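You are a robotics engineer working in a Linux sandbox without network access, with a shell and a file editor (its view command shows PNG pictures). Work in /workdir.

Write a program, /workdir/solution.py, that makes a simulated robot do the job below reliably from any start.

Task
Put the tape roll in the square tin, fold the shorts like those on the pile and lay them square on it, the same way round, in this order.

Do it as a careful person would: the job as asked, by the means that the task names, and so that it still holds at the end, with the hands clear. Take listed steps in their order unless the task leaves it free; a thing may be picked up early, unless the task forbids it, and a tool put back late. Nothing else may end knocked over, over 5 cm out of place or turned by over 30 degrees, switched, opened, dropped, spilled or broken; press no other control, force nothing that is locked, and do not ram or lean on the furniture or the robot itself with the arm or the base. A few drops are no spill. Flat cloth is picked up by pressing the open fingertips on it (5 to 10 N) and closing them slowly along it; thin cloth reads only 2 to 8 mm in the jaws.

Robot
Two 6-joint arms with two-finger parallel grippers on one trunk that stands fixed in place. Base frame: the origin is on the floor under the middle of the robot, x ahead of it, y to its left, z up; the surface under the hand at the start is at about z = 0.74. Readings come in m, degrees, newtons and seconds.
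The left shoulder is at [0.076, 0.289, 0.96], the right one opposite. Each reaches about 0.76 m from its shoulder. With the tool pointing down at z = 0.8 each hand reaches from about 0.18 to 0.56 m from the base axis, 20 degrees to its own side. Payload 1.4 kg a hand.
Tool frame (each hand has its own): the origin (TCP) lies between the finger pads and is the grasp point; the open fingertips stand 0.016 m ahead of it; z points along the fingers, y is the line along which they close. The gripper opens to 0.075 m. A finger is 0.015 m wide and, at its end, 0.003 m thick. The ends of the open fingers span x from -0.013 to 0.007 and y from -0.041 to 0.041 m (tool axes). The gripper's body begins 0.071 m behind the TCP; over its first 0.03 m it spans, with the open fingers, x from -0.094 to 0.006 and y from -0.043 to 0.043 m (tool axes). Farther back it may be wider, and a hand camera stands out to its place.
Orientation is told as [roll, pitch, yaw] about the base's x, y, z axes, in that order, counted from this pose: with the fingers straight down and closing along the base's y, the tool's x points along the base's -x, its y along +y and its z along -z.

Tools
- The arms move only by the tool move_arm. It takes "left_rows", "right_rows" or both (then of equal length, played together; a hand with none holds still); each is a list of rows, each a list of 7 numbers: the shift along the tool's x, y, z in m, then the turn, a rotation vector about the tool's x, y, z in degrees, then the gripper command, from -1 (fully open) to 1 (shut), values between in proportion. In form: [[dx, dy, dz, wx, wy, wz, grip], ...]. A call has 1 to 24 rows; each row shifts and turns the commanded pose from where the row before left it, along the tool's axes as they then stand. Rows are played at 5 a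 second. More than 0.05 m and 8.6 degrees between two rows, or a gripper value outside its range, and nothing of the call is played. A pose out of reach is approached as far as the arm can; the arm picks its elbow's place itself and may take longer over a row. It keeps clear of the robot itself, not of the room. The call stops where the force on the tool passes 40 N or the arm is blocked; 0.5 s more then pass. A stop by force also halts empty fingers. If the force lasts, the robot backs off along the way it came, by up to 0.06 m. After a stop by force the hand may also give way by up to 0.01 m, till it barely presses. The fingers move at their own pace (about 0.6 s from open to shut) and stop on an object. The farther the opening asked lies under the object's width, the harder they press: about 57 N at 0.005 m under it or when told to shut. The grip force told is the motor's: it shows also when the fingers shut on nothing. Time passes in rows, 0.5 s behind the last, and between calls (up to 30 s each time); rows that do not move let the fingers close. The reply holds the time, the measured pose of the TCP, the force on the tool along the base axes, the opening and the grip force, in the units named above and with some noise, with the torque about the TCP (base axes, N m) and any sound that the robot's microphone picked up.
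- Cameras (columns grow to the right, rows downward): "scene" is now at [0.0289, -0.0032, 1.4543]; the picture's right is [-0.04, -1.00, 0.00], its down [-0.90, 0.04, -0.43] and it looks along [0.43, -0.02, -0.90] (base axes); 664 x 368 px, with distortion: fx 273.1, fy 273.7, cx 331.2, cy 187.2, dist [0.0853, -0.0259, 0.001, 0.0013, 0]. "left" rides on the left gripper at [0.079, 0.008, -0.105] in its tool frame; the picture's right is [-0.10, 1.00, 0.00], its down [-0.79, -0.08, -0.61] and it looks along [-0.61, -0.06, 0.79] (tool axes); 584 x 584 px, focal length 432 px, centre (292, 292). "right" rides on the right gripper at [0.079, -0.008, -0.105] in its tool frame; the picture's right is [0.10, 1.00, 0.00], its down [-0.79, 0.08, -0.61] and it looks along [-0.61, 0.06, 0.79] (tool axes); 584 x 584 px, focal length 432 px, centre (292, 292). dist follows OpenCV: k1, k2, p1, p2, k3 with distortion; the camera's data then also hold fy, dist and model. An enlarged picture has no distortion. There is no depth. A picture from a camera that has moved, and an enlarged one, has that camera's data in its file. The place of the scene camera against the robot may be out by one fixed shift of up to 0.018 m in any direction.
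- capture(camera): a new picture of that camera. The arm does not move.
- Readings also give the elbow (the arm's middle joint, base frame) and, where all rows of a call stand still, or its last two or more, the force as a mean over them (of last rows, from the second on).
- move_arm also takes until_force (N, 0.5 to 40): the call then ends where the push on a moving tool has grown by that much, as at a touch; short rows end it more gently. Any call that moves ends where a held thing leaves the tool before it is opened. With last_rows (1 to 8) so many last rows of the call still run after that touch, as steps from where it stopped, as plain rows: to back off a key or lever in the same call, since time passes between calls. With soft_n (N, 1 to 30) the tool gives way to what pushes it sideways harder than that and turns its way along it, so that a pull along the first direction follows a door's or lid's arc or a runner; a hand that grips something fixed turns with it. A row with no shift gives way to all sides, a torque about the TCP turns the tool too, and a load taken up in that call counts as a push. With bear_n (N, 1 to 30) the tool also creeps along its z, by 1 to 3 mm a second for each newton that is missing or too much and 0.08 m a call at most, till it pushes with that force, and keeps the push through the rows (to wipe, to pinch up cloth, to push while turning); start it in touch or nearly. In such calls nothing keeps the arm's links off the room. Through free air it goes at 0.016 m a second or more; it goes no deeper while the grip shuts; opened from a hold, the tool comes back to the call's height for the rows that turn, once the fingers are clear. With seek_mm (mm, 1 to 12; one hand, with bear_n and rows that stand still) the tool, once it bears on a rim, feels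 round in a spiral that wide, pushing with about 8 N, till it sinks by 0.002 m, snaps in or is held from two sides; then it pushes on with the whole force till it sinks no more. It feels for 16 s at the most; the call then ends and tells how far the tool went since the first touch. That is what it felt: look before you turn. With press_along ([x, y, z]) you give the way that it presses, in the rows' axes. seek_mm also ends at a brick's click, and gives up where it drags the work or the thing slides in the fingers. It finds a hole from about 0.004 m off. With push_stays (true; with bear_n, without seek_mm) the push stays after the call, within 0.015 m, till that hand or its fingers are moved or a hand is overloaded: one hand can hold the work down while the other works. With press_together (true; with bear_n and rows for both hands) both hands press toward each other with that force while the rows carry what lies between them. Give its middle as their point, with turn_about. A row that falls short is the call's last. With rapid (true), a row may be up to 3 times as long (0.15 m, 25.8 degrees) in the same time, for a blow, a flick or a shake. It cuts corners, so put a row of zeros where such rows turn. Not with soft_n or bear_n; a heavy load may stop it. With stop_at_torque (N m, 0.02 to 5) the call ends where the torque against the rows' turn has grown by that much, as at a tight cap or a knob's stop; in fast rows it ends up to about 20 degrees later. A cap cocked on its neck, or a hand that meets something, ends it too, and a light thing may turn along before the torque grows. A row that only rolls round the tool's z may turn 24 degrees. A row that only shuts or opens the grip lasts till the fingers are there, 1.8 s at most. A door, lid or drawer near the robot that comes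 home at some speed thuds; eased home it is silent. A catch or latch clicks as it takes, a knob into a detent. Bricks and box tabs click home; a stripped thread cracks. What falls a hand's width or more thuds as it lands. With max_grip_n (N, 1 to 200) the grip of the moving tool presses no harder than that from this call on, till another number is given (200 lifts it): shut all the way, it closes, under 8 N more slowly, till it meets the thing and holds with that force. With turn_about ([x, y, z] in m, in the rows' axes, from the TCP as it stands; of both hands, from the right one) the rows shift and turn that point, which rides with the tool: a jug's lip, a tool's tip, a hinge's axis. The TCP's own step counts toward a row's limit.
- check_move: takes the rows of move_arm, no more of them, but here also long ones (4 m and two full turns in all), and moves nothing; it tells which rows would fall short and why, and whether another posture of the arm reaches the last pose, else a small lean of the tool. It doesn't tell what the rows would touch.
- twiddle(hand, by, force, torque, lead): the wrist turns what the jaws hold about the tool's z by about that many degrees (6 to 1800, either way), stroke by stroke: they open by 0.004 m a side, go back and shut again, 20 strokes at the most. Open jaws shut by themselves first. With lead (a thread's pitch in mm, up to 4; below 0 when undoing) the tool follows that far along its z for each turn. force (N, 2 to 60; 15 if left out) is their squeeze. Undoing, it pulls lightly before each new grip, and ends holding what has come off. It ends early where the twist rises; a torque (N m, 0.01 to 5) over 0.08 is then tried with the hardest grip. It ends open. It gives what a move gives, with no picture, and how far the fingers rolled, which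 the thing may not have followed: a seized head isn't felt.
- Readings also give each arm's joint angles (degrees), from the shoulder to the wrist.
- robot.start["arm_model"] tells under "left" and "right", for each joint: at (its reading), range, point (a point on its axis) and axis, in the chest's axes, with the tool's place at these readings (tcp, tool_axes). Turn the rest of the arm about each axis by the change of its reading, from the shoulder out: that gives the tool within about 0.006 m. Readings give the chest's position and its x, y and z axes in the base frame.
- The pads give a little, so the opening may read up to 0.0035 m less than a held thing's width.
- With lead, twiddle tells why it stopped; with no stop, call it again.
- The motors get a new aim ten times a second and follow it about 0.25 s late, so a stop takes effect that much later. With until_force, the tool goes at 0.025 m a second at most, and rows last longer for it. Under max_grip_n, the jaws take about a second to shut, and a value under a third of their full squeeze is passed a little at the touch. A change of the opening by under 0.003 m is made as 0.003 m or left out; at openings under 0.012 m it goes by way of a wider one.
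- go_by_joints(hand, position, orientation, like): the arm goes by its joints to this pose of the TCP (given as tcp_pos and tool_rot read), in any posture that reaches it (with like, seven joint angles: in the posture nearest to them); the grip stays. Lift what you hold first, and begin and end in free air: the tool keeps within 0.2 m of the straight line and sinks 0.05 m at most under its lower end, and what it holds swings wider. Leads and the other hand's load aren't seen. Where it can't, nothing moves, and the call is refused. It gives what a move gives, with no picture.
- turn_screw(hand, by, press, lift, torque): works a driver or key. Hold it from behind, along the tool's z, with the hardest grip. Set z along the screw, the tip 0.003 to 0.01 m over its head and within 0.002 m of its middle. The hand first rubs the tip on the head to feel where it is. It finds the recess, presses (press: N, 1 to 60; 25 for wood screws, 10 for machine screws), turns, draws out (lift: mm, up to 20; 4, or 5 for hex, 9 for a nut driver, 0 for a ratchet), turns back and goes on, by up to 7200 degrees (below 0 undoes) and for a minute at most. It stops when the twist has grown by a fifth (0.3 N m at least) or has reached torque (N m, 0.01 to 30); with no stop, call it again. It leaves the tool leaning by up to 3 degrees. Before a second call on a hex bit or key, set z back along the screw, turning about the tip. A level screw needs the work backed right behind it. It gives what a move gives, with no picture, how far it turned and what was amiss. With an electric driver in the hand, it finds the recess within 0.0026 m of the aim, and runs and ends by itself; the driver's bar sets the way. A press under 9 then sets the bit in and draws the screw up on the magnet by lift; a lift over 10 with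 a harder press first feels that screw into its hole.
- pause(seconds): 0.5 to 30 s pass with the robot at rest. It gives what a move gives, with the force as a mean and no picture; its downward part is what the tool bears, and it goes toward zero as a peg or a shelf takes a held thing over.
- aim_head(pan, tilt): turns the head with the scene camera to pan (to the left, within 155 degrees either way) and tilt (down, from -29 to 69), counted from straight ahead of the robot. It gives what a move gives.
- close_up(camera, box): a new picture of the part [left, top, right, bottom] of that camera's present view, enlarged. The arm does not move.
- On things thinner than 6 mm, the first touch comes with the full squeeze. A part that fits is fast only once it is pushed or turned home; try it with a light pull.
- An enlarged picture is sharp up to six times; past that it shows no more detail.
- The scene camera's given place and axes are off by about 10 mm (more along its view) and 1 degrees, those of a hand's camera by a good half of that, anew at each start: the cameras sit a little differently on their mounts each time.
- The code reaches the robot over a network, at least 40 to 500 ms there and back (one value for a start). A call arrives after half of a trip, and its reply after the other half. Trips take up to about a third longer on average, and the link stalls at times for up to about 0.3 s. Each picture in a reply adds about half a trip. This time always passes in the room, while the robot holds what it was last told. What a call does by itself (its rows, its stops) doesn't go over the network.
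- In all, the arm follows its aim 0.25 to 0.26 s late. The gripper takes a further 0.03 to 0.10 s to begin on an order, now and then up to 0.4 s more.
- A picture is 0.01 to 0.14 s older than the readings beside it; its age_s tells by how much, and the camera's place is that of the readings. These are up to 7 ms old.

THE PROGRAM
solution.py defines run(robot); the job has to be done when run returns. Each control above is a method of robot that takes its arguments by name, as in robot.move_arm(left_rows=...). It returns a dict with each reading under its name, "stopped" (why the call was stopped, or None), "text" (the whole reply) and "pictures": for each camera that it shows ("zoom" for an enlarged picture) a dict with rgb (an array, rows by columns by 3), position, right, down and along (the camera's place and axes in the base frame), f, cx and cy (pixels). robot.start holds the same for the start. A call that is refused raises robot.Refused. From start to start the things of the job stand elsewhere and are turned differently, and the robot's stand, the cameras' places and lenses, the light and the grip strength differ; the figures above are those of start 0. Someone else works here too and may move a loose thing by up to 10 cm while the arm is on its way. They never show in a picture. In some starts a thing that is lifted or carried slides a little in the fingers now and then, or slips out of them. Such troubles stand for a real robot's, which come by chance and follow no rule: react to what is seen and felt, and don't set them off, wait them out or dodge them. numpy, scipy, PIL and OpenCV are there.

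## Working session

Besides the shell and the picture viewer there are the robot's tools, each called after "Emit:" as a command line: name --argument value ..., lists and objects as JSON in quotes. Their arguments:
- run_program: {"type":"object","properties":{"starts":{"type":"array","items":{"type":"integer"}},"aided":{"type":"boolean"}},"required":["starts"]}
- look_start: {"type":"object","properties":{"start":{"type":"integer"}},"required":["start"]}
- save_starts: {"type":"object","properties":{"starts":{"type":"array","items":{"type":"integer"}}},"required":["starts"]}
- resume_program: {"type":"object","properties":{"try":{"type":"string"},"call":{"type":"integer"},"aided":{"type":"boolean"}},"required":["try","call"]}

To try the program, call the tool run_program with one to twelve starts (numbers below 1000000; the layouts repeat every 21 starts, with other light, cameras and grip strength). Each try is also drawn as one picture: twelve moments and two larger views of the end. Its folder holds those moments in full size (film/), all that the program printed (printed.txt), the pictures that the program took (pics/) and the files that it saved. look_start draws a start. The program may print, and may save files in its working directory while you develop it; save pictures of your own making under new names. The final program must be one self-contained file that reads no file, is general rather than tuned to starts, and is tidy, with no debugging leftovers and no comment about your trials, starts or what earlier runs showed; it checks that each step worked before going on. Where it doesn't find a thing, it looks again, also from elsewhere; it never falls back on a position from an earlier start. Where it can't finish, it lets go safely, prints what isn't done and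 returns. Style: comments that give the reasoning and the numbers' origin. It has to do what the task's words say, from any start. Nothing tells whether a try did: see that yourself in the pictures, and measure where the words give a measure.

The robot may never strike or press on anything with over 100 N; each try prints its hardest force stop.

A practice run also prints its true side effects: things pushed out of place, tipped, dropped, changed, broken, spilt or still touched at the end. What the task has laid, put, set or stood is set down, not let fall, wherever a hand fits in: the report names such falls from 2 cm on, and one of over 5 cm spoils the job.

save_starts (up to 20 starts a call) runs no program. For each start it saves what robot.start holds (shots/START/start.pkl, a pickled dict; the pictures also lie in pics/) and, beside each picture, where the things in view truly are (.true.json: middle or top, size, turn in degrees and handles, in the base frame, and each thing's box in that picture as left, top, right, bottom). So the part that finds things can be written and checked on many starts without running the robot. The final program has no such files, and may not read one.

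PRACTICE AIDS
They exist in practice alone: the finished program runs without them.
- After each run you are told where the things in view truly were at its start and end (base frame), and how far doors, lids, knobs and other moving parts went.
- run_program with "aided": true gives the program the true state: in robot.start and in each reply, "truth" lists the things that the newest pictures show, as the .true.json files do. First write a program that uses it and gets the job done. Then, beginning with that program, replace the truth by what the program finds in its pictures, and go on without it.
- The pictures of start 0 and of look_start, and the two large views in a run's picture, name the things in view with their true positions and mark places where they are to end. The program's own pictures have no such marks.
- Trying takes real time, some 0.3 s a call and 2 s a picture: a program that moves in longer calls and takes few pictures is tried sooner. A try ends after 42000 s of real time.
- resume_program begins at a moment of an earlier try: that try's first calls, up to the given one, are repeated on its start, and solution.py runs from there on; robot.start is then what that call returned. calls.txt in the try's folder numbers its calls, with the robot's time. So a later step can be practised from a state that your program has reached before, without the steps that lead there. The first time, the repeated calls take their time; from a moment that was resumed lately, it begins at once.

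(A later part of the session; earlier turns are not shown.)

```bash
cd /workdir && sed -n 330,760p solution.py
```

```text
    return pic["position"] + rays * ((z - pic["position"][2]) / np.minimum(rays[:, 2], -1e-3))[:, None]


def on_table(pic):
    """The place on the table for each pixel."""
    shape = pic["rgb"].shape
    return ground(pic, np.indices(shape[:2])[::-1].reshape(2, -1).T, TABLE).reshape(shape)


def camera_axes(pic):
    return np.array([pic["right"], pic["down"], pic["along"]])


def moved(pic, shift, turn=(0, 0, 0), about=(0, 0, 0)):
    """The picture with its camera shifted, and turned (in radians) about a point."""
    Q = Rotation.from_rotvec(turn).as_matrix()
    return {**pic, "position": about + Q @ (np.asarray(pic["position"]) - about) + shift,
            **{k: Q @ pic[k] for k in ("right", "down", "along")}}


def white_balance(rgb, tint):
    """The gains that take out a camera's colour cast, given the true tint of the brightest tenth of its picture."""
    pixels = rgb[rgb.max(axis=-1) < 250]  # glare has no colour
    bright = pixels[pixels[:, 1] >= np.percentile(pixels[:, 1], 90)].mean(axis=0)
    return np.clip(bright[1] / bright * tint, 0.7, 1.4)


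def channels(rgb):
    return np.moveaxis(cv2.GaussianBlur(np.asarray(rgb, np.float32), (0, 0), 0.8), -1, 0)


def blue(rgb):
    """Cloth. The colour tests are ratios, for any light, with a floor against grain."""
    r, g, b = channels(rgb)
    return np.uint8(b - np.maximum(r, g) > 7 + 0.11 * b)


def red(rgb):
    r, g, b = channels(rgb)
    return np.uint8(r - np.maximum(g, b) > 8 + 0.3 * r)


def square(size):
    return np.ones((size, size), np.uint8)


class TopView:
    """A picture redrawn from above, as if all in it lay at the height z."""

    def __init__(self, pic, z, low=(0.05, -0.7), high=(1.05, 0.8)):
        self.pic, self.low = pic, np.array(low[:2])
        X, Y = np.meshgrid(np.arange(low[0], high[0], CELL), np.arange(low[1], high[1], CELL))
        pixels = np.float32(project(pic, np.stack([X, Y, np.full_like(X, z)], -1)))
        self.seen = cv2.remap(pic.get("free", np.ones(pic["rgb"].shape[:2], np.uint8)), pixels, None, cv2.INTER_NEAREST)
        self.rgb = cv2.remap(np.float32(pic["rgb"]), pixels, None, cv2.INTER_LINEAR)

    def cell(self, points):
        return (np.asarray(points)[..., :2] - self.low) / CELL

    def place(self, cells):
        xy = self.low + np.asarray(cells, float) * CELL
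        return np.concatenate([xy, np.zeros_like(xy[..., :1])], -1)


def find_tape(pic, **region):
    """The middle of the red ring, 0.05 across and 0.019 high, or None."""
    view = TopView(pic, TABLE + 0.01, **region)
    rings = cv2.findContours(red(view.rgb), cv2.RETR_EXTERNAL, cv2.CHAIN_APPROX_NONE)[0]
    found = []
    for ring in rings:
        m = cv2.moments(cv2.convexHull(ring))
        area = m["m00"] * CELL ** 2  # 0.002 from above, more with its side in view
        if 0.0012 < area < 0.0045 and cv2.minEnclosingCircle(ring)[1] * CELL < 0.045:
            found.append((abs(area - 0.0025), view.place([m["m10"] / m["m00"], m["m01"] / m["m00"]])))
    return min(found, key=lambda f: f[0])[1] if found else None


def find_tin(pic, least, **region):
    """The middle and heading of the tin, or None.

    Its colour is much like the table's, so it is found by its rim: four edges
    in a square of 0.108, 0.03 up, round a plain floor. Four clear edges score 1.
    """
    view = TopView(pic, TABLE + 0.03, **region)
    usable = cv2.erode(view.seen & ~(blue(view.rgb) | red(view.rgb)), square(7))
    gy, gx = np.gradient(np.log(channels(view.rgb)[0] + 15) / 0.05)
    X, Y = np.meshgrid(*[np.arange(-40, 41) * CELL] * 2)

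    def mean(contrast, where):
        return cv2.filter2D(np.float32(np.tanh(np.maximum(contrast, 0)) * usable), -1,
                            np.float32(where / where.sum()), borderType=cv2.BORDER_CONSTANT).clip(0)

    clutter = mean(np.hypot(gx, gy), np.hypot(X, Y) < 0.03)
    best = None
    for heading in range(-45, 45, 5):
        sides = [mean(abs(c * gx + s * gy) - abs(c * gy - s * gx),
                      (abs(c * X + s * Y - 0.054) < 0.0026) & (abs(c * Y - s * X) < 0.046))
                 for c, s, _ in (axes(heading + a)[0] for a in (0, 90, 180, 270))]
        _, score, _, cell = cv2.minMaxLoc(np.mean(np.sqrt(sides), axis=0) ** 2 - 0.5 * clutter)
        if score > least:
            least, best = score, (view.place(cell), heading)
    return best


class Cloth:
    """A patch of cloth in a scene picture, taken as an upright slab between two heights."""

    def __init__(self, view, contour, levels):
        self.view, self.levels = view, levels
        self.outline = view.place(contour[:, 0])
        self.area = cv2.contourArea(contour) * CELL ** 2
        self.mask = mask = cv2.drawContours(np.zeros_like(view.seen), [contour], 0, 1, -1)
        outside, inside = (cv2.distanceTransform(m, cv2.DIST_L2, cv2.DIST_MASK_PRECISE) for m in (1 - mask, mask))
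        self.field = cv2.GaussianBlur(outside - inside, (0, 0), 1.0) * CELL

    def distance(self, points):
        """How far the points lie outside the outline; below 0 inside."""
        cells = self.view.cell(points)[:, ::-1]
        within = np.clip(cells, 0, np.array(self.field.shape) - 1)
        return map_coordinates(self.field, within.T, order=1) + norm(cells - within) * CELL


def cloths(pic, low, high):
    """The garments that a scene picture shows whole, for edges this far above the table."""
    views = [TopView(pic, TABLE + z) for z in (low, high)]
    mask = cv2.morphologyEx(blue(views[0].rgb) & blue(views[1].rgb), cv2.MORPH_OPEN, square(3))
    found = [Cloth(views[0], c, (TABLE + low, TABLE + high))
             for c in cv2.findContours(mask, cv2.RETR_EXTERNAL, cv2.CHAIN_APPROX_NONE)[0]
             if cv2.contourArea(c) * CELL ** 2 > 0.04]  # folded shorts cover 0.07 square metres
    return [c for c in found if views[0].seen[cv2.dilate(c.mask, square(5)) > 0].all()]


def edge(outline, out, start, end):
    """A point on the outline's side that faces `out`, between two fractions of its breadth, and its normal."""
    along = outline @ np.cross(Z, out)
    cuts = along.min() + np.ptp(along) * np.linspace(start, end, 16)
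    strips = (outline[(along >= a) & (along <= b)] for a, b in zip(cuts, cuts[1:]))
    points = np.array([strip[np.argmax(strip @ out)] for strip in strips if len(strip)])
    dx, dy, x, y = cv2.fitLine(np.float32(points[:, :2] * 1000), cv2.DIST_HUBER, 0, 0.01, 0.001)[:, 0]
    normal = np.array([dy, -dx, 0], float)
    return np.array([x, y, 0]) / 1000, normal * np.sign(normal @ out)


class Frame:
    """Level axes that lie with a garment: u toward the waistband, v to the left."""

    def __init__(self, cloth, origin, heading):
        self.cloth, self.origin, self.heading = cloth, origin, heading
        self.u, self.v = axes(heading)

    def point(self, u, v, z=TABLE):
        return at(self.origin + u * self.u + v * self.v, z)

    def coordinates(self, points):
        return (points - self.origin) @ self.u, (points - self.origin) @ self.v

    def crossings(self, cloth, u, within=0.004):
        """The v of the points of a cloth's outline that lie at this u."""
        along, across = self.coordinates(cloth.outline)
        if abs(along - u).min() >= within:
            raise Failed("the shorts don't lie where they did")
        return across[abs(along - u) < within]


def pile_frame(cloth):
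    """From the pile's near left corner, where its two folds meet.

    The heading comes from the left and far sides: the near one also shows the lower pair.
    """
    outline = cloth.outline
    u, v = axes(min(range(-44, 45), key=lambda a: np.prod(np.ptp(outline @ np.transpose(axes(a)), axis=0))))
    near, _ = edge(outline, -u, 0.1, 0.8)
    left, to_left = edge(outline, v, 0.15, 0.85)
    _, ahead = edge(outline, u, 0.5, 0.92)  # the waistband is the left part of the far side
    heading = (heading_of(to_left) - 90 + heading_of(ahead)) / 2
    u, v = axes(heading)
    return Frame(cloth, (near @ u) * u + (left @ v) * v, heading)


def fit_pattern(cloth):
    """The spread-out shorts' frame, and the rise and turn of the scene camera that give them their true cut.

    Uncorrected, that camera's errors stretch or shrink lengths on the table by some per cent.
    """
    camera = cloth.view.pic["position"]
    rays = cloth.outline[::8] + cloth.levels[0] * Z - camera
    corners, sides = PATTERN[:-1], np.diff(PATTERN, axis=0)

    def mismatch(x):
        turned = Rotation.from_rotvec(at(x[4:], 0)).apply(rays)
        points = camera + turned * (rays[:, 2:] - x[3]) / turned[:, 2:]
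        along, across = Frame(cloth, at(x, 0), x[2]).coordinates(points)
        offsets = np.c_[along, abs(across)][:, None] - corners
        feet = np.clip((offsets * sides).sum(-1) / norm(sides) ** 2, 0, 1)[..., None] * sides
        return np.r_[norm(offsets - feet).min(axis=1), 0.1 * x[3:]]

    waist, ahead = edge(cloth.outline, axes(0)[0], 0.38, 0.62)
    x = [*waist[:2], heading_of(ahead), 0, 0, 0]
    for stray in (0.01, 0.002):  # hidden or rumpled parts lie farther off, and count little
        x = least_squares(mismatch, x, x_scale=[1, 1, 100, 1, 1, 1], loss="cauchy", f_scale=stray).x
    return Frame(cloth, at(x, 0), x[2]), x[3], at(x[4:], 0)


def with_hems(cloth, shorts):
    """The shorts' patch, with the legs continued to their full length where the robot's dark plate hides them."""
    view = cloth.view
    bright = channels(view.rgb).min(axis=0)
    hidden = np.uint8(bright < 0.5 * np.median(bright[cv2.dilate(cloth.mask, square(21)) > cloth.mask]))
    hidden = cv2.dilate(cv2.morphologyEx(hidden & ~blue(view.rgb), cv2.MORPH_OPEN, square(11)), square(9))
    rows, columns = np.indices(hidden.shape)
    u, v = shorts.coordinates(view.place(np.stack([columns, rows], -1)))
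    mask = cloth.mask.copy()
    strips = np.round(v / CELL)
    legs = np.unique(strips[(mask > 0) & (cv2.dilate(hidden, square(7)) > 0)])
    mask[(hidden > 0) & np.isin(strips, legs) & (u > -LENGTH) & (u < -LENGTH / 2)] = 1
    return Cloth(view, max(cv2.findContours(mask, cv2.RETR_EXTERNAL, cv2.CHAIN_APPROX_NONE)[0], key=len), cloth.levels)


def mount_error(pic, point, R):
    """How far a hand's camera sits from its given place (tool axes), or None.

    It is the shift that puts the open fingertips where they show against cloth.
    """
    tips = np.array([point - tip(R) + R @ [0.007, y, 0.016] for y in (-0.039, 0.039)])
    bright = channels(pic["rgb"]).max(axis=0)
    cloth = cv2.medianBlur(blue(pic["rgb"]), 5)
    if not cloth.any():
        return None
    dark = cv2.morphologyEx(np.uint8(bright < np.median(bright[cloth > 0])) & ~cloth, cv2.MORPH_OPEN, square(7))
    seen = []
    for corner in project(pic, tips).astype(int) - 80:  # a centimetre of error is about 30 pixels
        window = dark[corner[1]:corner[1] + 200, corner[0]:corner[0] + 160]
        _, labels, stats, _ = cv2.connectedComponentsWithStats(window)
        if len(stats) < 2:
            return None
        rows, columns = np.nonzero(labels == 1 + np.argmax(stats[1:, cv2.CC_STAT_AREA]))
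        seen.append(corner + [columns[rows < rows.min() + 4].mean(), rows.min() - 1])
    fit = least_squares(lambda d: (project(moved(pic, R @ d), tips) - seen).ravel(), np.zeros(3), x_scale=0.01)
    return fit.x if abs(fit.fun).max() < 8 else None


def free_view(pic, point, R, opening):
    """The part of a hand's picture that its fingers and its body leave free."""
    def pixels(corners):
        return project(pic, point - tip(R) + np.array(corners) @ R.T).astype(np.int32)

    free = np.zeros(pic["rgb"].shape[:2], np.uint8)
    free[4:pixels([[0.006, 0, -0.045]])[0, 1], 4:-4] = 1
    finger = np.array([[0.007, 0.037, 0.016], [0.007, 0.042, 0.016], [-0.013, 0.036, 0.016],
                       [-0.05, 0.034, -0.06], [0.007, 0.066, -0.045]]) - [0, (OPEN - opening) / 2, 0]
    for side in (-1, 1):
        hull = cv2.convexHull(pixels(finger * [1, side, 1]))
        cv2.polylines(cv2.fillPoly(free, [hull], 0), [hull], True, 0, 30)
    return free


def cloth_mask(pic):
    """The cloth in a hand's picture, and where it could show."""
    cloth = cv2.medianBlur(blue(pic["rgb"]), 7)
    bright = channels(pic["rgb"]).max(axis=0)
    bright /= np.percentile(bright[cloth > 0], 70) if cloth.any() else 255
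    hidden = PLATE + (0.07 if pic["position"][0] < PLATE + 0.04 else -0.04)  # seen from behind, it hides more
    plate = np.uint8((bright < 0.7) & (on_table(pic)[..., 0] < hidden)) & ~cloth
    free = pic["free"] & ~cv2.dilate(cv2.morphologyEx(plate, cv2.MORPH_OPEN, square(17)), square(21))
    # Deep shade on cloth and the gaps between its layers are too dark to show a colour.
    cloth |= (bright < 0.2) & cv2.dilate(cloth, square(61))
    cloth |= cv2.morphologyEx(cloth, cv2.MORPH_CLOSE, square(31)) & (bright < 0.5)
    patches = cv2.connectedComponents(free & ~cloth)[1]
    cloth |= (np.bincount(patches.ravel(), (bright < 0.5).ravel() - 0.9) > 0)[patches]
    patches = cv2.connectedComponents(cv2.morphologyEx(cloth & free, cv2.MORPH_CLOSE, square(9)))[1]
    large = np.bincount(patches.ravel(), blue(pic["rgb"]).ravel()) > 2000  # not the blue specks about the room
    return np.uint8(large[patches] & (patches > 0)), cv2.erode(free, square(5))


def fringe(pic, point):
    """How many pixels of cloth show between the lifted fingertips and the bare table.

    A held edge is drawn in to the jaws; a ply that they have missed hangs far below them.
    """
    column, row = project(pic, point).astype(int)
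    cloth = cv2.morphologyEx(cv2.medianBlur(blue(pic["rgb"]), 7), cv2.MORPH_CLOSE, square(11))[:row - 10]
    patches = cv2.connectedComponents(1 - cloth)[1]
    bare = np.argwhere(np.isin(patches, patches[0]) & (patches > 0))
    return norm(bare - [row, column]).min(initial=row)


def locate(pic, point, R, garments, likely=(0.02, 0.02, 0.009, 0.045, 0.045, 0.055)):
    """The true pose, among the scene picture's garments, of a hand that reads (point, R), or None.

    The hand is shifted, and turned about its wrist, where most of its error
    arises, till the cloth's edges in its picture fall on their outlines.
    The likely sizes of shift and turn are in m and radians.
    """
    cloth, free = cloth_mask(pic)
    wrist = point - (HAND + WRIST / 2) * R[:, 2]

    def sample(mask, spacing):
        pixels = np.argwhere(mask)[:, ::-1]
        return pixels[np.unique(pixels // spacing @ [1000, 1], return_index=True)[1]]

    def distance(error, pixels):
        """From the outlines, against the doubt that grows with slant (for the cloth's height) and range."""
        camera = moved(pic, *np.split(error * likely, 2), wrist)
        rays = ground(camera, pixels, TABLE) - camera["position"]
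        doubt = 0.001 + 0.003 * norm(rays[:, :2]) / abs(rays[:, 2]) + 0.005 * np.minimum(norm(rays), 0.6)
        return np.min([g.distance(ground(camera, pixels, z)) for g in garments for z in g.levels], axis=0) / doubt

    area, rim = sample(free, 20), sample((cv2.dilate(cloth, square(3)) - cloth) & free, 10)
    if len(rim) < 25:
        return None
    sign = np.where(cloth[area[:, 1], area[:, 0]], 1, -1)

    def refined(error):
        """Neighbours on an edge err alike, so each counts half; the arctangent mutes strays, gently at first."""
        for reach in (2, 1):
            fit = least_squares(lambda e: np.r_[reach * np.arctan(distance(e, rim) / 2 / reach), e], error, max_nfev=20)
            error = fit.x
        return fit

    # An outline with steps in it nearly fits in several ways, so the best of many guesses are all followed up.
    guesses = sorted(np.random.default_rng(0).normal(size=(400, 6)) * [1.5, 1.5, 1, 1, 1, 1],
                     key=lambda error: np.clip(distance(error, area) * sign, 0, 3).sum() + error @ error)
    fit = min(map(refined, guesses[:12]), key=lambda f: f.cost)
    shift, turn = np.split(fit.x * likely, 2)
    Q = Rotation.from_rotvec(turn).as_matrix()
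    fitting = np.mean(abs(distance(fit.x, rim)) < 1.5)
    effect = np.c_[np.eye(3), np.cross(np.eye(3), point - wrist).T] * likely
    unsure = np.sqrt(np.diag(effect @ np.linalg.inv(fit.jac.T @ fit.jac) @ effect.T))  # large along a lone edge
    return (wrist + shift + Q @ (point - wrist), Q @ R) if fitting > 0.7 and unsure.max() < 0.009 else None


# ------------------------------------------------------------------- the job

VIEWS = [(0, 60), (0, 52), (-15, 62), (15, 62), (-30, 55)]  # the head's pan and tilt; the first shows the whole table
FLAT, HALVED, PILED = (0.003, 0.007), (0.004, 0.010), (0.007, 0.026)  # heights between which cloth edges lie
WAIST = 0.195  # the breadth of the folded waistband
PILE_TOP = TABLE + 0.032  # two pairs, each 0.016 thick
SEAT = 0.2305  # from the waist edge to the fingertips; the cloth in the jaws makes up the pile's depth of 0.278
SETBACK = {"left": 0.015, "right": 0.005}  # from the pile's near edge to where the fingertips let go
# A hand's camera and the corners of its body, from its fingertips and in the tool's axes.
HAND_CORNERS = np.array([(0.082, 0, -0.121), *product((-0.091, 0.009), (-0.043, 0.043), [-0.087])])
EMPTY = 0.001  # the most that shut jaws read with nothing in them
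ONE_PLY, TWO_PLIES = 0.0015, 0.0028  # the least that the jaws read on a ridge of this cloth, and on two

# The hands' way, a row for each point: (ahead of where they land, up from the pile). The hanging shorts are
# a pendulum of 0.8 s, or four rows: one stroke back and one forward swing them out ahead, and brought down
# just then, they land stretched out. The way ends high enough for the soft arms to sag and overshoot by 0.04.
SWING = [(-0.03, 0.32), (-0.125, 0.3), (-0.22, 0.32), (-0.09, 0.28), (0, 0.32), (0, 0.18), (0, 0.067)]
STROKE = -min(SWING)[0]
NEAREST = 0.33  # closer to the robot than this, the left wrist would meet the right arm


def overhang(point, R):
    """How far a hand would reach back over the robot's plate, which blinds its camera and stops its body."""
    return max(0, PLATE + 0.012 - point[0] - (HAND_CORNERS @ R[0]).min())


def clearance(point, tin):
    """How far a point lies outside the tin's rim; below 0 inside."""
    middle, heading = tin
    return np.max(abs(np.array(axes(heading)) @ (point - middle))) - 0.055


class Job:
    def __init__(self, robot):
        self.robot, self.arms = robot, Arms(robot)
        self.views, self.head = list(VIEWS), None
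        # At the start, the head sees nothing brighter than the white arms, and the hands than the beige table.
        self.gains = {camera: white_balance(pic["rgb"], (1, 1, 0.88 if camera in SIDE else 0.96))
                      for camera, pic in robot.start["pictures"].items()}
        self.mount = {h: np.zeros(3) for h in SIDE}
        self.scene_error = 0.0, np.zeros(3)  # the scene camera's true rise, and its turn in its own axes
        self.misread = {}  # the shift and turn from each hand's reading to its true pose, at its last sighting
        self.rest = {}  # where each hand could put down what it holds
        self.shorts = None  # their frame as they lay flat; the right leg stays there through the first fold

    def retried(self, step, times=3):
        """Runs a step that begins with a fresh look; after a failure it looks from another angle."""
        for _ in range(times - 1):
            try:
                return step()
            except Failed:
                self.withdraw()
                self.views.append(self.views.pop(0))
        return step()

    def withdraw(self):
        """Puts down whatever the hands still hold, and clears the table."""
        aim = self.arms.aim
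        holding = {h: pose for h, pose in self.rest.items() if aim[h][2] == 0 and self.arms.width(h) > ONE_PLY}
        if holding:
            high = {h: max(p[2] + 0.065, aim[h][0][2]) for h, (p, _) in holding.items()}  # over the rim despite sag
            self.arms.go({h: (at(aim[h][0], high[h]), aim[h][1], 0) for h in holding}, cloth=True)
            self.arms.go({h: (at(p, high[h]), R, 0) for h, (p, R) in holding.items()}, cloth=True)
            self.arms.go({h: (p, R, 0) for h, (p, R) in holding.items()}, step=0.015, cloth=True)
        self.arms.grip(SIDE, 0.06, max_grip_n=200)
        for hand in SIDE:
            self.arms.shift([hand], max(0, TABLE + 0.1 - aim[hand][0][2]) * Z, step=0.03)
        self.arms.park()

    # ---- looking

    def capture(self, camera):
        pic = self.robot.capture(camera=camera)["pictures"][camera]
        return {**pic, "rgb": np.minimum(pic["rgb"] * self.gains.get(camera, 1), 255)}  # glare mustn't turn blue

    def scene_picture(self):
        pic = self.capture("scene")
        rise, turn = self.scene_error
        return moved(pic, rise * Z, turn @ camera_axes(pic), pic["position"])

    def search(self, what, finder, by_hand=False):
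        """Clears the view and turns the head till finder makes something of its picture.

        The right hand can also look along the strip of table that the plate hides from the head.
        """
        self.arms.park()
        for _ in VIEWS:
            if self.head != self.views[0]:
                self.head = self.views[0]
                self.robot.aim_head(pan=self.head[0], tilt=self.head[1])
            found = finder(self.scene_picture())
            if found is not None:
                return found
            self.views.append(self.views.pop(0))
        for y, heading in ((-0.42, 80), (-0.12, -70)) if by_hand else ():
            self.approach({"right": (np.array([0.25, y, 0.92]), tool(heading), OPEN)}, -0.02 * Z)
            found = finder(self.hand_picture("right"))
            if found is not None:
                return found
        raise Failed(f"can't see {what}")
```

```bash
cd /workdir && sed -n 760,1219p solution.py
```

```text
        raise Failed(f"can't see {what}")

    def garments(self, levels):
        """The shorts, with their edges at these heights, and the pile."""
        def finder(pic):
            low, high = cloths(pic, *levels), cloths(pic, *PILED)
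            if len(low) < 2 or len(high) < 2:
                return None
            return max(low, key=lambda c: c.area), min(high, key=lambda c: c.area)

        return self.search("the shorts and the pile lying apart", finder)

    def hand_picture(self, hand):
        point, R = self.arms.pose(hand)
        pic = moved(self.capture(hand), R @ self.mount[hand])
        return {**pic, "free": free_view(pic, point, R, self.arms.width(hand))}

    def approach(self, goals, way):
        """Comes to the waypoints along the same last stretch each time, so that friction and play repeat."""
        starts = {h: (p - way, R, opening) for h, (p, R, opening) in goals.items()}
        if not self.arms.travel(starts) and not all(self.arms.travel({h: starts[h]}) for h in starts):
            raise Failed("an arm is blocked")
        self.arms.go(goals, step=0.02)

    def sight(self, poses, offsets, way, garments, opening=OPEN):
        """The commands that bring the hands truly to these poses, found by looking from this far off them."""
        views = {h: p + offsets[h] for h, (p, _) in poses.items()}
        shifts, turns = {h: np.zeros(3) for h in poses}, {h: np.eye(3) for h in poses}
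        for attempt in range(6):
            for h in views:
                views[h][0] += overhang(views[h], poses[h][1])
            self.approach({h: (p + shifts[h], turns[h] @ poses[h][1], opening) for h, p in views.items()}, way)
            for h in list(views):
                pic, read = self.hand_picture(h), self.arms.pose(h)
                true = locate(pic, *read, garments)
                if true is None:
                    views[h] = views[h] - 0.03 * pic["along"]  # stand back for a wider view
                    continue
                point, R, _ = self.arms.aim[h]
                shifts[h], turns[h] = point - true[0], R @ true[1].T
                self.misread[h] = true[0] - read[0], Rotation.from_matrix(true[1] @ read[1].T).as_rotvec()
                if norm(views[h] - true[0]) < 0.014 + 0.003 * attempt:  # so small a step leaves only a few mm
                    del views[h]
            if not views:
                return {h: (p + shifts[h], turns[h] @ R) for h, (p, R) in poses.items()}
        raise Failed("the hand cameras don't show the cloth where the scene camera saw it")

    def resight(self, hand, pile):
        """The true place of a hand that holds the shorts over the pile, whose near edge shows behind them."""
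        pic, (point, R), (shift, turn) = self.hand_picture(hand), self.arms.pose(hand), self.misread[hand]
        pic, point, R = moved(pic, shift, turn, point), point + shift, Rotation.from_rotvec(turn).as_matrix() @ R
        pic["free"] &= (on_table(pic) - point) @ pile.u < 0.05
        true = locate(pic, point, R, [pile.cloth], likely=(0.015, 0.012, 0.004, 0.02, 0.02, 0.03))
        return point if true is None else true[0]

    def check_cameras(self):
        """Measures how the scene camera sits, and the hands' cameras with the fingers over the legs' plain cloth."""
        shorts, rise, turn = fit_pattern(self.garments(FLAT)[0])
        self.scene_error = self.scene_error[0] + rise, self.scene_error[1] + camera_axes(shorts.cloth.view.pic) @ turn
        hands = list(SIDE)
        for u in (-0.33, -0.38, -0.3):
            points = {h: shorts.point(u, 0.2 * SIDE[h], TABLE + 0.04) for h in hands}
            self.approach({h: (p, leaned(h, [p], tool(bearing(h, p))), OPEN) for h, p in points.items()}, -0.04 * Z)
            for hand in points:
                error = mount_error(self.hand_picture(hand), *self.arms.pose(hand))
                if error is not None:
                    self.mount[hand] = error
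                    hands.remove(hand)
            if not hands:
                return

    # ---- the tape

    def stow_tape(self):
        """Picks and places the roll till the scene camera shows it in the tin."""
        def finder(pic):
            """Plate and fingers may hide either, so each may come from another picture of the same search."""
            found = {"tape": find_tape(pic), "tin": find_tin(pic, 0.42, high=(0.9, 0.4))}
            seen.update({name: place for name, place in found.items() if place is not None})
            return (seen["tape"], seen["tin"], cloths(pic, *FLAT)) if len(seen) == 2 else None

        for _ in range(8):
            seen = {}
            tape, tin, garments = self.search("the tape roll and the tin", finder, by_hand=True)
            if clearance(tape, tin) < -0.02:  # its radius, less the camera's error
                return
            if self.pick_tape(tape, tin, garments):
                self.place_tape(tin)
            if not self.holds_tape():
                self.rest = {}  # shut fingers that went down again would catch in the roll's core
            self.withdraw()
        raise Failed("the tape roll won't go into the tin")

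    def centre_over(self, finder, within, offset=0.0):
        """Steers the right hand over what finder sees in its camera, or that far off it; False if it sees nothing."""
        for attempt in range(6):
            point = self.arms.pose("right")[0]
            pic = self.hand_picture("right")
            place = finder(pic, low=point - 0.18, high=point + 0.18)
            error = -0.04 * pic["along"] if place is None else at(place + offset - point, 0)  # back for a wider view
            share = 0.6 if attempt else 1  # a full step back would overshoot by the joints' play
            if point[2] > TABLE + 0.09 and place is None or not self.arms.shift(["right"], share * error, step=0.02):
                break
            if norm(error) < within + 0.001 * attempt:
                return True
        return False

    def lower_to(self, z, aside=0.0):
        """Lowers the right hand slowly and tells whether it got down, or stands on the roll or the rim."""
        self.arms.shift(["right"], (z - self.arms.pose("right")[0][2]) * Z + aside, step=0.008)
        if self.arms.pose("right")[0][2] > z + 0.006:  # at long reach, the joints' friction holds it up by 0.01 or more
            self.arms.shift(["right"], -0.008 * Z)
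        return self.arms.pose("right")[0][2] < z + 0.014

    def holds_tape(self):
        """Jaws that have missed or lost the roll shut all the way, and till they are there they press on nothing."""
        return self.arms.width("right") > 0.015 and self.arms.reply["right_finger_force"] > 5

    def pick_tape(self, tape, tin, garments):
        """Takes the roll by its outside, and tells whether the jaws hold it."""
        # One lean that reaches both roll and tin keeps the roll level all the way.
        low = at(tape, TABLE)
        as_far = at(base("right") + norm((tin[0] - base("right"))[:2]) * axes(bearing("right", tape))[0], TABLE)

        def room(R):
            """Fingers clear of tin and cloth and level with each other; the hand leans in only to clear the plate.

            The plate counts most for the fingers, since the arm won't bring them within 0.022 of it.
            """
            fingers = tape + np.outer([-0.04, 0.04], R[:, 1])
            gaps = [clearance(f, tin) - 0.015 for f in fingers] + [g.distance(fingers).min() for g in garments]
            cramped = max(overhang(tape, R), overhang(tin[0], R)) + 3 * max(0, PLATE + 0.022 - fingers[:, 0].min())
            return min(0.03, *gaps) - OPEN * abs(R[2, 1]) - 3 * cramped

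        grips = []
        for lean, roll in product((0, 10, 18), sorted(range(-75, 91, 15), key=abs)):
            with suppress(Failed):
                grips.append((lean, leaned("right", [low, as_far], tool(bearing("right", tape) + roll, -lean))))
        R = first(sorted(grips, key=lambda grip: 0.001 * grip[0] - room(grip[1])), "the tape roll")[1]
        # The hand hovers 0.01 clear of the plate; only low down is there room for the fingers beneath its edge.
        offset = overhang(tape - [0.01, 0, 0], R) * axes(0)[0]
        self.approach({"right": (at(tape + offset, TABLE + 0.055), R, OPEN)}, -0.04 * Z)
        # The open fingers clear the roll by 0.012 a side; half of that is allowed.
        if not (self.centre_over(find_tape, 0.006, offset) and self.lower_to(TABLE + 0.002, -offset)):
            return False
        self.arms.grip(["right"], 0, max_grip_n=30)  # firm, yet gentle on the card core
        self.rest = {"right": self.arms.aim["right"][:2]}
        return self.holds_tape()

    def place_tape(self, tin):
        """Brings the roll to rest in the tin, unless it slips out or the tin isn't there."""
        def tin_middle(pic, **region):
            found = find_tin(pic, 0.13, **region)  # the roll and the fingers hide half of the rim
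            return found and found[0]

        start, R, _ = self.arms.aim["right"]
        start = start + [overhang(start, R), 0, 0]  # the lift leads out from under the plate
        over = at(tin[0], TABLE + 0.05)  # just clear of the rim, so that a slip is no great fall
        # The fingers have the most room to open along a diagonal of the tin.
        swing = bearing("right", over) - bearing("right", start)
        diagonal = swing + (tin[1] - heading_of(R[:, 1]) - swing) % 90 - 45
        turns = [a for a in (diagonal, swing, 0) if a == swing or reaches("right", at(over, TABLE), rot(Z, a) @ R)]
        Q = min((rot(Z, a) @ R for a in turns), key=lambda Q: overhang(over, Q))
        self.arms.go({"right": (at(start, over[2]), R, 0)}, step=0.015)
        if not self.holds_tape():
            return
        over[2] += over[2] - self.arms.pose("right")[0][2]  # the arm sags
        self.arms.go({"right": (at(start, over[2]), R, 0)})
        if not self.holds_tape() or not self.arms.go({"right": (over, Q, 0)}, step=0.025):
            return
        if self.centre_over(tin_middle, 0.012) and self.holds_tape() and self.lower_to(TABLE + 0.005):
            self.rest = {}

    # ---- the shorts

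    def hover(self, poses, way, opening):
        self.approach({h: (p + 0.04 * Z, R, opening) for h, (p, R) in poses.items()}, way)

    def pinch(self, poses, opening, forces, slide=0.0):
        """Presses the open fingertips on the cloth, shuts them slowly, and gives the poses that the hands came to.

        The hands shift by `slide` as the jaws shut, and turn as well where they wouldn't reach that far.
        """
        heights = 0.03, 0.02, 0.013  # ever slower toward the touch
        self.arms.play({h: [(p + z * Z, R, opening) for z in heights] for h, (p, R) in poses.items()}, cloth=True)
        self.rest.update({h: (p + slide + 0.03 * Z, R) for h, (p, R) in poses.items()})
        widths = [*np.linspace(opening, 0.013, 15), 0.006, 0]
        # At long reach, drag and the joints' friction can add up to a stop by force; the bite then goes on lighter.
        for share in (1, 0.7):
            stages = [(share * press, 0, widths[0]) for press in (0, 0.1, 0.25, 0.5, 0.75, 1, 1)]
            stages += [(share, (widths[0] - w) / opening * slide, w) for w in widths]
            if self.arms.play({h: [(*pressing(h, *yawed(h, p + slid, R), press * forces[h]), w)
                                   for press, slid, w in stages] for h, (p, R) in poses.items()}, cloth=True):
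                break
            poses = {h: (at(self.arms.pose(h)[0], p[2]), R) for h, (p, R) in poses.items()}
            widths = [w for w in widths if all(w <= self.arms.aim[h][2] for h in poses)]
        reached = {h: self.arms.pose(h) for h in poses}
        self.arms.play({h: [(*pose, 0)] for h, pose in reached.items()}, cloth=True)  # ends the press
        return reached

    def unpinch(self, points, opening):
        """Undoes a pinch that began at these points: the opening fingers smooth the ridge out again, and lift off."""
        paths = {}
        for h, point in points.items():
            p, R = self.arms.pose(h)
            back = (point - p) @ R[:, 1] * at(R[:, 1], 0)
            paths[h] = [(*pressing(h, p + t * back, R, 5), t * opening) for t in np.linspace(0, 1, 8)]
            paths[h] += [(p + back + z * Z, R, opening) for z in (0, 0.012, 0.025, 0.035)]
        self.arms.play(paths, cloth=True)

    def fold_in_half(self):
        """Lays the left leg on the right one, by its outer edge 0.07 above the hem; the waist follows."""
        flat, pile = self.garments(FLAT)
        if flat.area < 3 * pile.area:  # spread out, they cover about three and a half times as much
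            raise Failed("the shorts don't lie spread out")
        self.shorts = shorts = fit_pattern(flat)[0]
        garments = with_hems(flat, shorts), pile
        u = shorts.coordinates(garments[0].outline)[0].min() + 0.07
        half = np.ptp(shorts.crossings(garments[0], u)) / 2 - 0.012
        start, end = shorts.point(u, half), shorts.point(u - 0.007, 0.010 - half)  # the free cloth trails a little
        # The jaws straddle the edge, tilted so that the finger on the cloth touches first.
        grips = (rot(shorts.u, -3) @ tool(shorts.heading, lean) for lean in range(0, 45, 3))
        R = first((R for R in grips if reaches("left", start - 0.02 * Z, R)), "the left hem")
        # Near the robot the fingertips lean toward it, to keep the camera 0.03 off the plate: a degree gains 0.004.
        Q = leaned("left", [end - 0.06 * shorts.v], rot(shorts.v, overhang(end - 0.03 * shorts.u, R) / 0.004) @ R)
        # Ten degrees of added lean, be it ahead or across, land the leg 0.009 farther ahead.
        end -= 0.05 * (Q - R)[:, 2] @ (shorts.u - shorts.v) * shorts.u
        way, offset = -0.04 * (shorts.v + Z), {"left": 0.04 * Z - 0.028 * shorts.u}
        end, Q = self.sight({"left": (end, Q)}, offset, way, garments)["left"]  # later the held cloth hides it
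        start, R = self.sight({"left": (start, R)}, offset, way, garments)["left"]
        for attempt in range(4):
            hold = {"left": (start - 0.005 * attempt * shorts.v, R)}
            self.hover(hold, way, 0.05)
            bite = self.pinch(hold, 0.05, {"left": 10 + 2 * attempt})["left"]
            if self.arms.width("left") > ONE_PLY:
                break
            self.unpinch({"left": start}, 0.05)
        else:
            raise Failed("the fingers don't get hold of the left leg")

        # A bite that lies farther in than planned has to end as much farther in on the other side.
        deeper = (start - bite[0]) @ shorts.v * shorts.v
        start, end = start - deeper, end + deeper
        # A low stroke rolls the fold along instead of lifting the other leg.
        stroke = [(start + t * (end - start) + 0.03 * np.sin(np.pi * t) * shorts.u +
                   (0.03 + 0.035 * min(1, 5 * t, 5 - 5 * t)) * Z, slerp(R, Q, t * t), 0) for t in np.linspace(0, 1, 19)]
        stroke.append((end + 0.01 * Z, Q, 0))
        if not self.arms.play({"left": stroke}, cloth=True):
            raise Failed("an arm is blocked")
        # The edge stands up in the jaws; the inner finger wipes it down on its way out.
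        sweep = [(0, 0.01), (0.015, 0.01), (0.03, 0.01), (0.045, 0.01), (0.055, 0.013), (0.055, 0.05), (0.05, 0.09)]
        self.arms.play({"left": [(end - s * shorts.v + z * Z, Q, 0.03) for s, z in sweep]}, cloth=True)
        # An edge that slips out on its way down does no harm, so the picture decides rather than the jaws.
        if shorts.coordinates(self.garments(HALVED)[0].outline)[1].max() > 0.04:
            raise Failed("the left half of the shorts didn't come over")

    def fold_line(self, halved, pile):
        """The hands' poses at the two ends of the second fold's line: where they bite, and where they let go."""
        shorts = self.shorts
        fold, seam = shorts.crossings(halved, -0.23, 0.02).max(), shorts.crossings(halved, -0.26).min()
        # A slight slant turns the legs outward, since they draw in as they are taken up: the more so, the farther
        # the right arm reaches out for its bite.
        slant = np.interp(norm((shorts.point(-SEAT, seam) - base("right"))[:2]), [0.4, 0.55], [0.002, 0.011])
        holds, ends = {}, {}
        # One hand holds beside the crotch's slit, the other near the side seam.
        for h, v in (("left", fold - 0.04), ("right", seam + 0.028)):
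            shut = shorts.point(SIDE[h] * slant / 2 - SEAT, v)
            p = shut - OPEN / 2 * shorts.u
            # The first fold stands up as the shorts hang, and so is aimed a little past the pile's.
            end = pile.point(SETBACK[h], 0.015 + v - fold, PILE_TOP)
            # The hands close along the legs and lean in from the sides, by 26 degrees to keep their bodies
            # apart. An arm that has to reach across to the pile would twist the cloth there, so its hand
            # leans more: up to 38 degrees, at which its camera still clears the table.
            least = int(np.clip(SIDE[h] * (pile.heading - bearing(h, end)) - 14, 26, 38))
            # Fingers that land askew crease the cloth on a slant and leave a pucker, so a lean comes before a yaw.
            stances = product(range(0, 46, 5), range(least, 39))
            # The near finger is tilted down: only under load does it take the lower leg along.
            grips = [rot(shorts.v, -2) @ tool(shorts.heading - SIDE[h] * (90 - yaw), lean) for yaw, lean in stances]
            # The elbow straightens only as far as it must; the scene camera may also see the place 0.02 too far off.
            R = first((R for limit in FAR + np.linspace(0, 0.02, 5) for R in grips
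                       if reaches(h, p, R, limit) and reaches(h, *yawed(h, shut, R), limit)), "the shorts' middle")
            # Jaws that had to bite askew come down square, or they would hold their corner up.
            holds[h], ends[h] = (p, R), (end, rot(Z, pile.heading - heading_of(SIDE[h] * R[:, 1])) @ R)
        return holds, ends

    def take_up(self):
        """Takes hold of the second fold's line. Gives the pile, and the hands' true poses at the end of the lay."""
        shorts = self.shorts
        halved, pile = self.garments(HALVED)
        garments = with_hems(halved, shorts), pile
        pile = pile_frame(pile)
        holds, ends = self.fold_line(garments[0], pile)

        # The empty hands sight the pile first: later the shorts hang in front of their cameras.
        offsets = {h: 0.012 * pile.u + 0.045 * SIDE[h] * pile.v + 0.05 * Z for h in SIDE}
        self.sight({h: (p, pitched(h, p + 0.02 * pile.u, R, pile.v, 55)) for h, (p, R) in ends.items()},
                   offsets, -0.04 * (pile.u + Z), garments, 0)
        at_pile = dict(self.misread)
        self.arms.shift(SIDE, 0.06 * Z)
        offsets = {h: 0.04 * SIDE[h] * shorts.v - 0.085 * shorts.u + 0.06 * Z for h in SIDE}  # to see the hems too
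        way = 0.03 * shorts.v - 0.04 * Z
        holds = self.sight(holds, offsets, way, garments)
        self.misread = at_pile

        self.hover(holds, way, OPEN)
        bites = self.pinch_both_legs(holds)
        return pile, {h: (p + (bites[h] - holds[h][0]) @ shorts.v * pile.v, R) for h, (p, R) in ends.items()}

    def pinch_both_legs(self, holds):
        """Bites and lifts a little till both hands have both plies, and gives the points where they took them."""
        u, v = self.shorts.u, self.shorts.v
        # To take the lower leg along needs a harder press than one ply, most of all at the open side.
        forces = {"left": 22, "right": 26}
        # The upper ply slides under a moving finger. The far finger stays put, to keep the waist flush.
        slide = OPEN / 2 * u
        thin = list(SIDE)
        # A bite that fails leaves a ridge and draws the edge in, so the next ones lie beside it and farther in.
        for beyond, inward in ((0, 0), (0.003, 0.008), (-0.002, 0.014), (0.009, 0.012)):
            bites = {h: (holds[h][0] + beyond * u - inward * SIDE[h] * v, holds[h][1]) for h in thin}
            for h, (_, Q) in self.pinch(bites, OPEN, forces, slide).items():
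                # The drag of a loaded near finger tips the hand by about 7 degrees; a next bite makes up for less.
                p, R = holds[h]
                holds[h] = p, rot(v, R @ turn_between(R, Q) @ v - 7) @ R
            low = dict(self.arms.aim)
            self.arms.shift(SIDE, 0.06 * Z, step=0.025, cloth=True)
            # On the left the crotch seam carries the lower leg along; on the right only the jaws do.
            missed = fringe(self.hand_picture("right"), self.arms.pose("right")[0]) > 95  # 0.03 at the fingertips
            thin = [h for h in SIDE if self.arms.width(h) < TWO_PLIES or h == "right" and missed]
            if not thin:
                return {h: low[h][0] for h in SIDE}
            self.arms.go(low, step=0.02, cloth=True)
            self.unpinch({h: holds[h][0] + beyond * u for h in thin}, OPEN)
        raise Failed("the fingers don't get hold of both legs")

    def lay_on_pile(self):
        """Lifts the shorts by the fold line, lands them across the pile's far edge and draws them back smooth."""
        pile, ends = self.retried(self.take_up)
        # From each hand's true place to its command, which also draws the fold line taut.
        offsets = {h: 0.008 * SIDE[h] * pile.v - self.misread[h][0] for h in SIDE}

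        def poses(ahead, height, leftward=0.0):
            """The fingers point forward, along the cloth, as far as the grippers' bodies clear the pile."""
            points = {h: p + ahead * pile.u + leftward * pile.v + height * Z + offsets[h] for h, (p, _) in ends.items()}
            pitch = np.interp(height, [0.02, 0.12], [55, 70])
            return {h: (p, pitched(h, p, ends[h][1], pile.v, pitch), 0) for h, p in points.items()}

        def swing(far):
            """The swing that lands this far out, if the arms reach it.

            Landing a little to the right and drawing left pulls out the legs' corners.
            """
            scale = min(1, (pile.origin[0] + far - NEAREST) / STROKE)
            with suppress(Failed):
                return [poses(far + scale * ahead, up, -0.22 * far) for ahead, up in SWING]

        # A drag of 0.12 smooths the cloth, and one of over 0.155 would take the pile along. At full stretch
        # the left hand twists the cloth, so the last of the reach is used only for a short drag or a short stroke.
        reach = first(filter(swing, np.arange(0.155, 0, -0.005)), "the pile")
        far = min(reach, max(np.clip(reach - 0.015, 0.05, 0.12), NEAREST + STROKE - pile.origin[0]))
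        short = min(0.05, far - 0.015)  # where the drag halts for a look, so a bad landing can be done again
        for _ in range(4):
            self.swing_down(swing(far))
            for h in SIDE:  # the arms sag
                offsets[h][2] = (self.arms.aim[h][0] - self.arms.pose(h)[0] - self.misread[h][0])[2]
            self.arms.go(poses(far - 0.015, 0.038, -0.22 * far), step=0.015, cloth=True)
            self.arms.go(poses(max(far - 0.035, short), 0.036), step=0.015, cloth=True)
            self.arms.go(poses(short, 0.026), step=0.015, cloth=True)
            aside = self.side_offset(pile)
            if aside is not None:
                break

        # Sliding cloth follows the hands sideways as a whole, with some slack; the fold has to stay over the pile too.
        to_go = np.mean([(p - self.arms.pose(h)[0] - self.misread[h][0]) @ pile.v for h, (p, _) in ends.items()])
        trim = 0.0 if aside is None else np.clip(-1.2 * aside - 0.7 * to_go, -0.015, 0.007)
        # The soft arms trail their commands; the last stretches make up for that, but keep the fold line taut.
        for (ahead, height), onward in pairwise([(short, 0.026), (0.4 * short, 0.022), (0, 0.018)]):
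            lag = {h: p + ahead * pile.u + trim * pile.v + height * Z - self.resight(h, pile)
                   for h, (p, _) in ends.items()}
            apart = min(0, (lag["left"] - lag["right"]) @ pile.v / 2)
            for h in SIDE:
                offsets[h] += lag[h] - SIDE[h] * apart * pile.v
            self.arms.go(poses(*onward), step=0.01, cloth=True)
        # The jaws open only a little, so as not to dig into the pile, and back off along the fingers.
        self.arms.grip(SIDE, 0.025)
        self.arms.play({h: [(p + s * (Z - R[:, 2]), R, opening) for s in (0.01, 0.024, 0.04, 0.07)]
                        for h, (p, R, opening) in self.arms.aim.items()}, cloth=True)
        if aside is None:
            raise Failed("the shorts won't land stretched out")
        self.check_stack(pile)

    def swing_down(self, swing):
        """Lifts the shorts clear of the table, carries them to the start of the swing and lands them."""
        carry, down = {}, {}
        for h in SIDE:
            # A row that turned by 25 degrees would be cut in two and go at half the speed, so the hand
            # keeps one attitude where it can, and else keeps near to that at the top of the swing.
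            points, attitudes, _ = map(list, zip(*(waypoints[h] for waypoints in swing)))
            kept = attitudes[-2]
            attitudes[:-2] = [kept if reaches(h, p, kept) else Q for p, Q in zip(points, attitudes[:-2])]
            for i, j in chain(pairwise(range(len(swing))[-3::-1]), pairwise((-3, -2, -1))):
                turn = norm(turn_between(attitudes[i], attitudes[j]))
                attitudes[j] = slerp(attitudes[i], attitudes[j], 21 / max(21, turn))
            start, *down[h] = [(p, R, 0) for p, R in zip(points, attitudes)]
            (p, R, _), (q, Q, _) = self.arms.aim[h], start
            # Up first, to clear the tin and the pile; then across, slowing down so that the shorts hang still.
            carry[h] = [(at(p + (q - p) * t ** 2.5, p[2] + (q[2] - p[2]) * min(1, 1.6 * t)),
                         slerp(R, Q, min(1, 1.4 * t)), 0) for t in np.sin(np.linspace(0, np.pi / 2, 19)[1:])]
        if not self.arms.play(carry, cloth=True):
            raise Failed("an arm is blocked")
        if min(self.arms.width(h) for h in SIDE) < EMPTY:
            raise Failed("the shorts slipped out of the fingers")
        self.robot.pause(seconds=0.5)
        self.rest = {h: waypoint[:2] for h, waypoint in swing[-1].items()}
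        self.arms.play(down, cloth=True, rapid=True)

    def side_offset(self, pile):
        """How far left of the pile's the shorts' waist and hem lie between them, or None if they landed in a heap.

        Stretched out and 0.05 short of their place, they show beyond the pile's waist edge.
        """
        def cloth_across(u, right):
            line = np.arange(right, 0.07, CELL)
            pixels = project(pic, [pile.point(u, v, PILE_TOP) for v in line])
            return line[map_coordinates(blue(pic["rgb"]), pixels.T[::-1], order=0) > 0]

        pic = self.scene_picture()
        along, across = pile.coordinates(pile.cloth.outline)
        band = cloth_across(along[abs(across + WAIST / 2) < 0.04].max() + 0.003, -0.07 - WAIST)
        if len(band) * CELL < 0.8 * WAIST:
            return None
        waist = band.mean() + WAIST / 2
        # The pile is widest 0.17 from its near edge. A hem that is flush with it lies higher, and seems 0.005 out.
        hem = cloth_across(0.17, across.min() - 0.06).min(initial=across.min()) - across.min() + 0.005
        # The waist follows the hands more closely than the hem; off to the right, it is still over the pile.
        return 0.6 * max(waist, waist / 2) + 0.4 * hem

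    def check_stack(self, pile):
        """All the cloth in view has to lie in one stack, within 0.025 of the pile's edges."""
        stacks = self.search("the pile", lambda pic: cloths(pic, PILED[0], 0.055) or None)
        # The drag may have taken the pile along; 0.05 is as far as a thing may be out of place.
        slid = np.clip(-min(pile.coordinates(s.outline)[0].min() for s in stacks), 0, 0.05)
        over = max(np.percentile(pile.cloth.distance(s.outline + slid * pile.u), 95) for s in stacks)
        if over > 0.025:
            raise Failed(f"the shorts stand out past the pile by {100 * over:.0f} cm")


def run(robot):
    job = Job(robot)
    steps = {"put the tape roll in the tin": job.stow_tape,
             "fold one leg of the shorts over the other": lambda: job.retried(job.fold_in_half, 4),
             "fold the shorts across and lay them square on the pile": job.lay_on_pile}
    try:
        job.retried(job.check_cameras)
        for name in list(steps):
            steps[name]()
            del steps[name]
    except (Failed, robot.Refused) as reason:
        with suppress(robot.Refused):
            job.withdraw()
        print(f"Not done: {'; '.join(steps)}. Reason: {reason}")
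```

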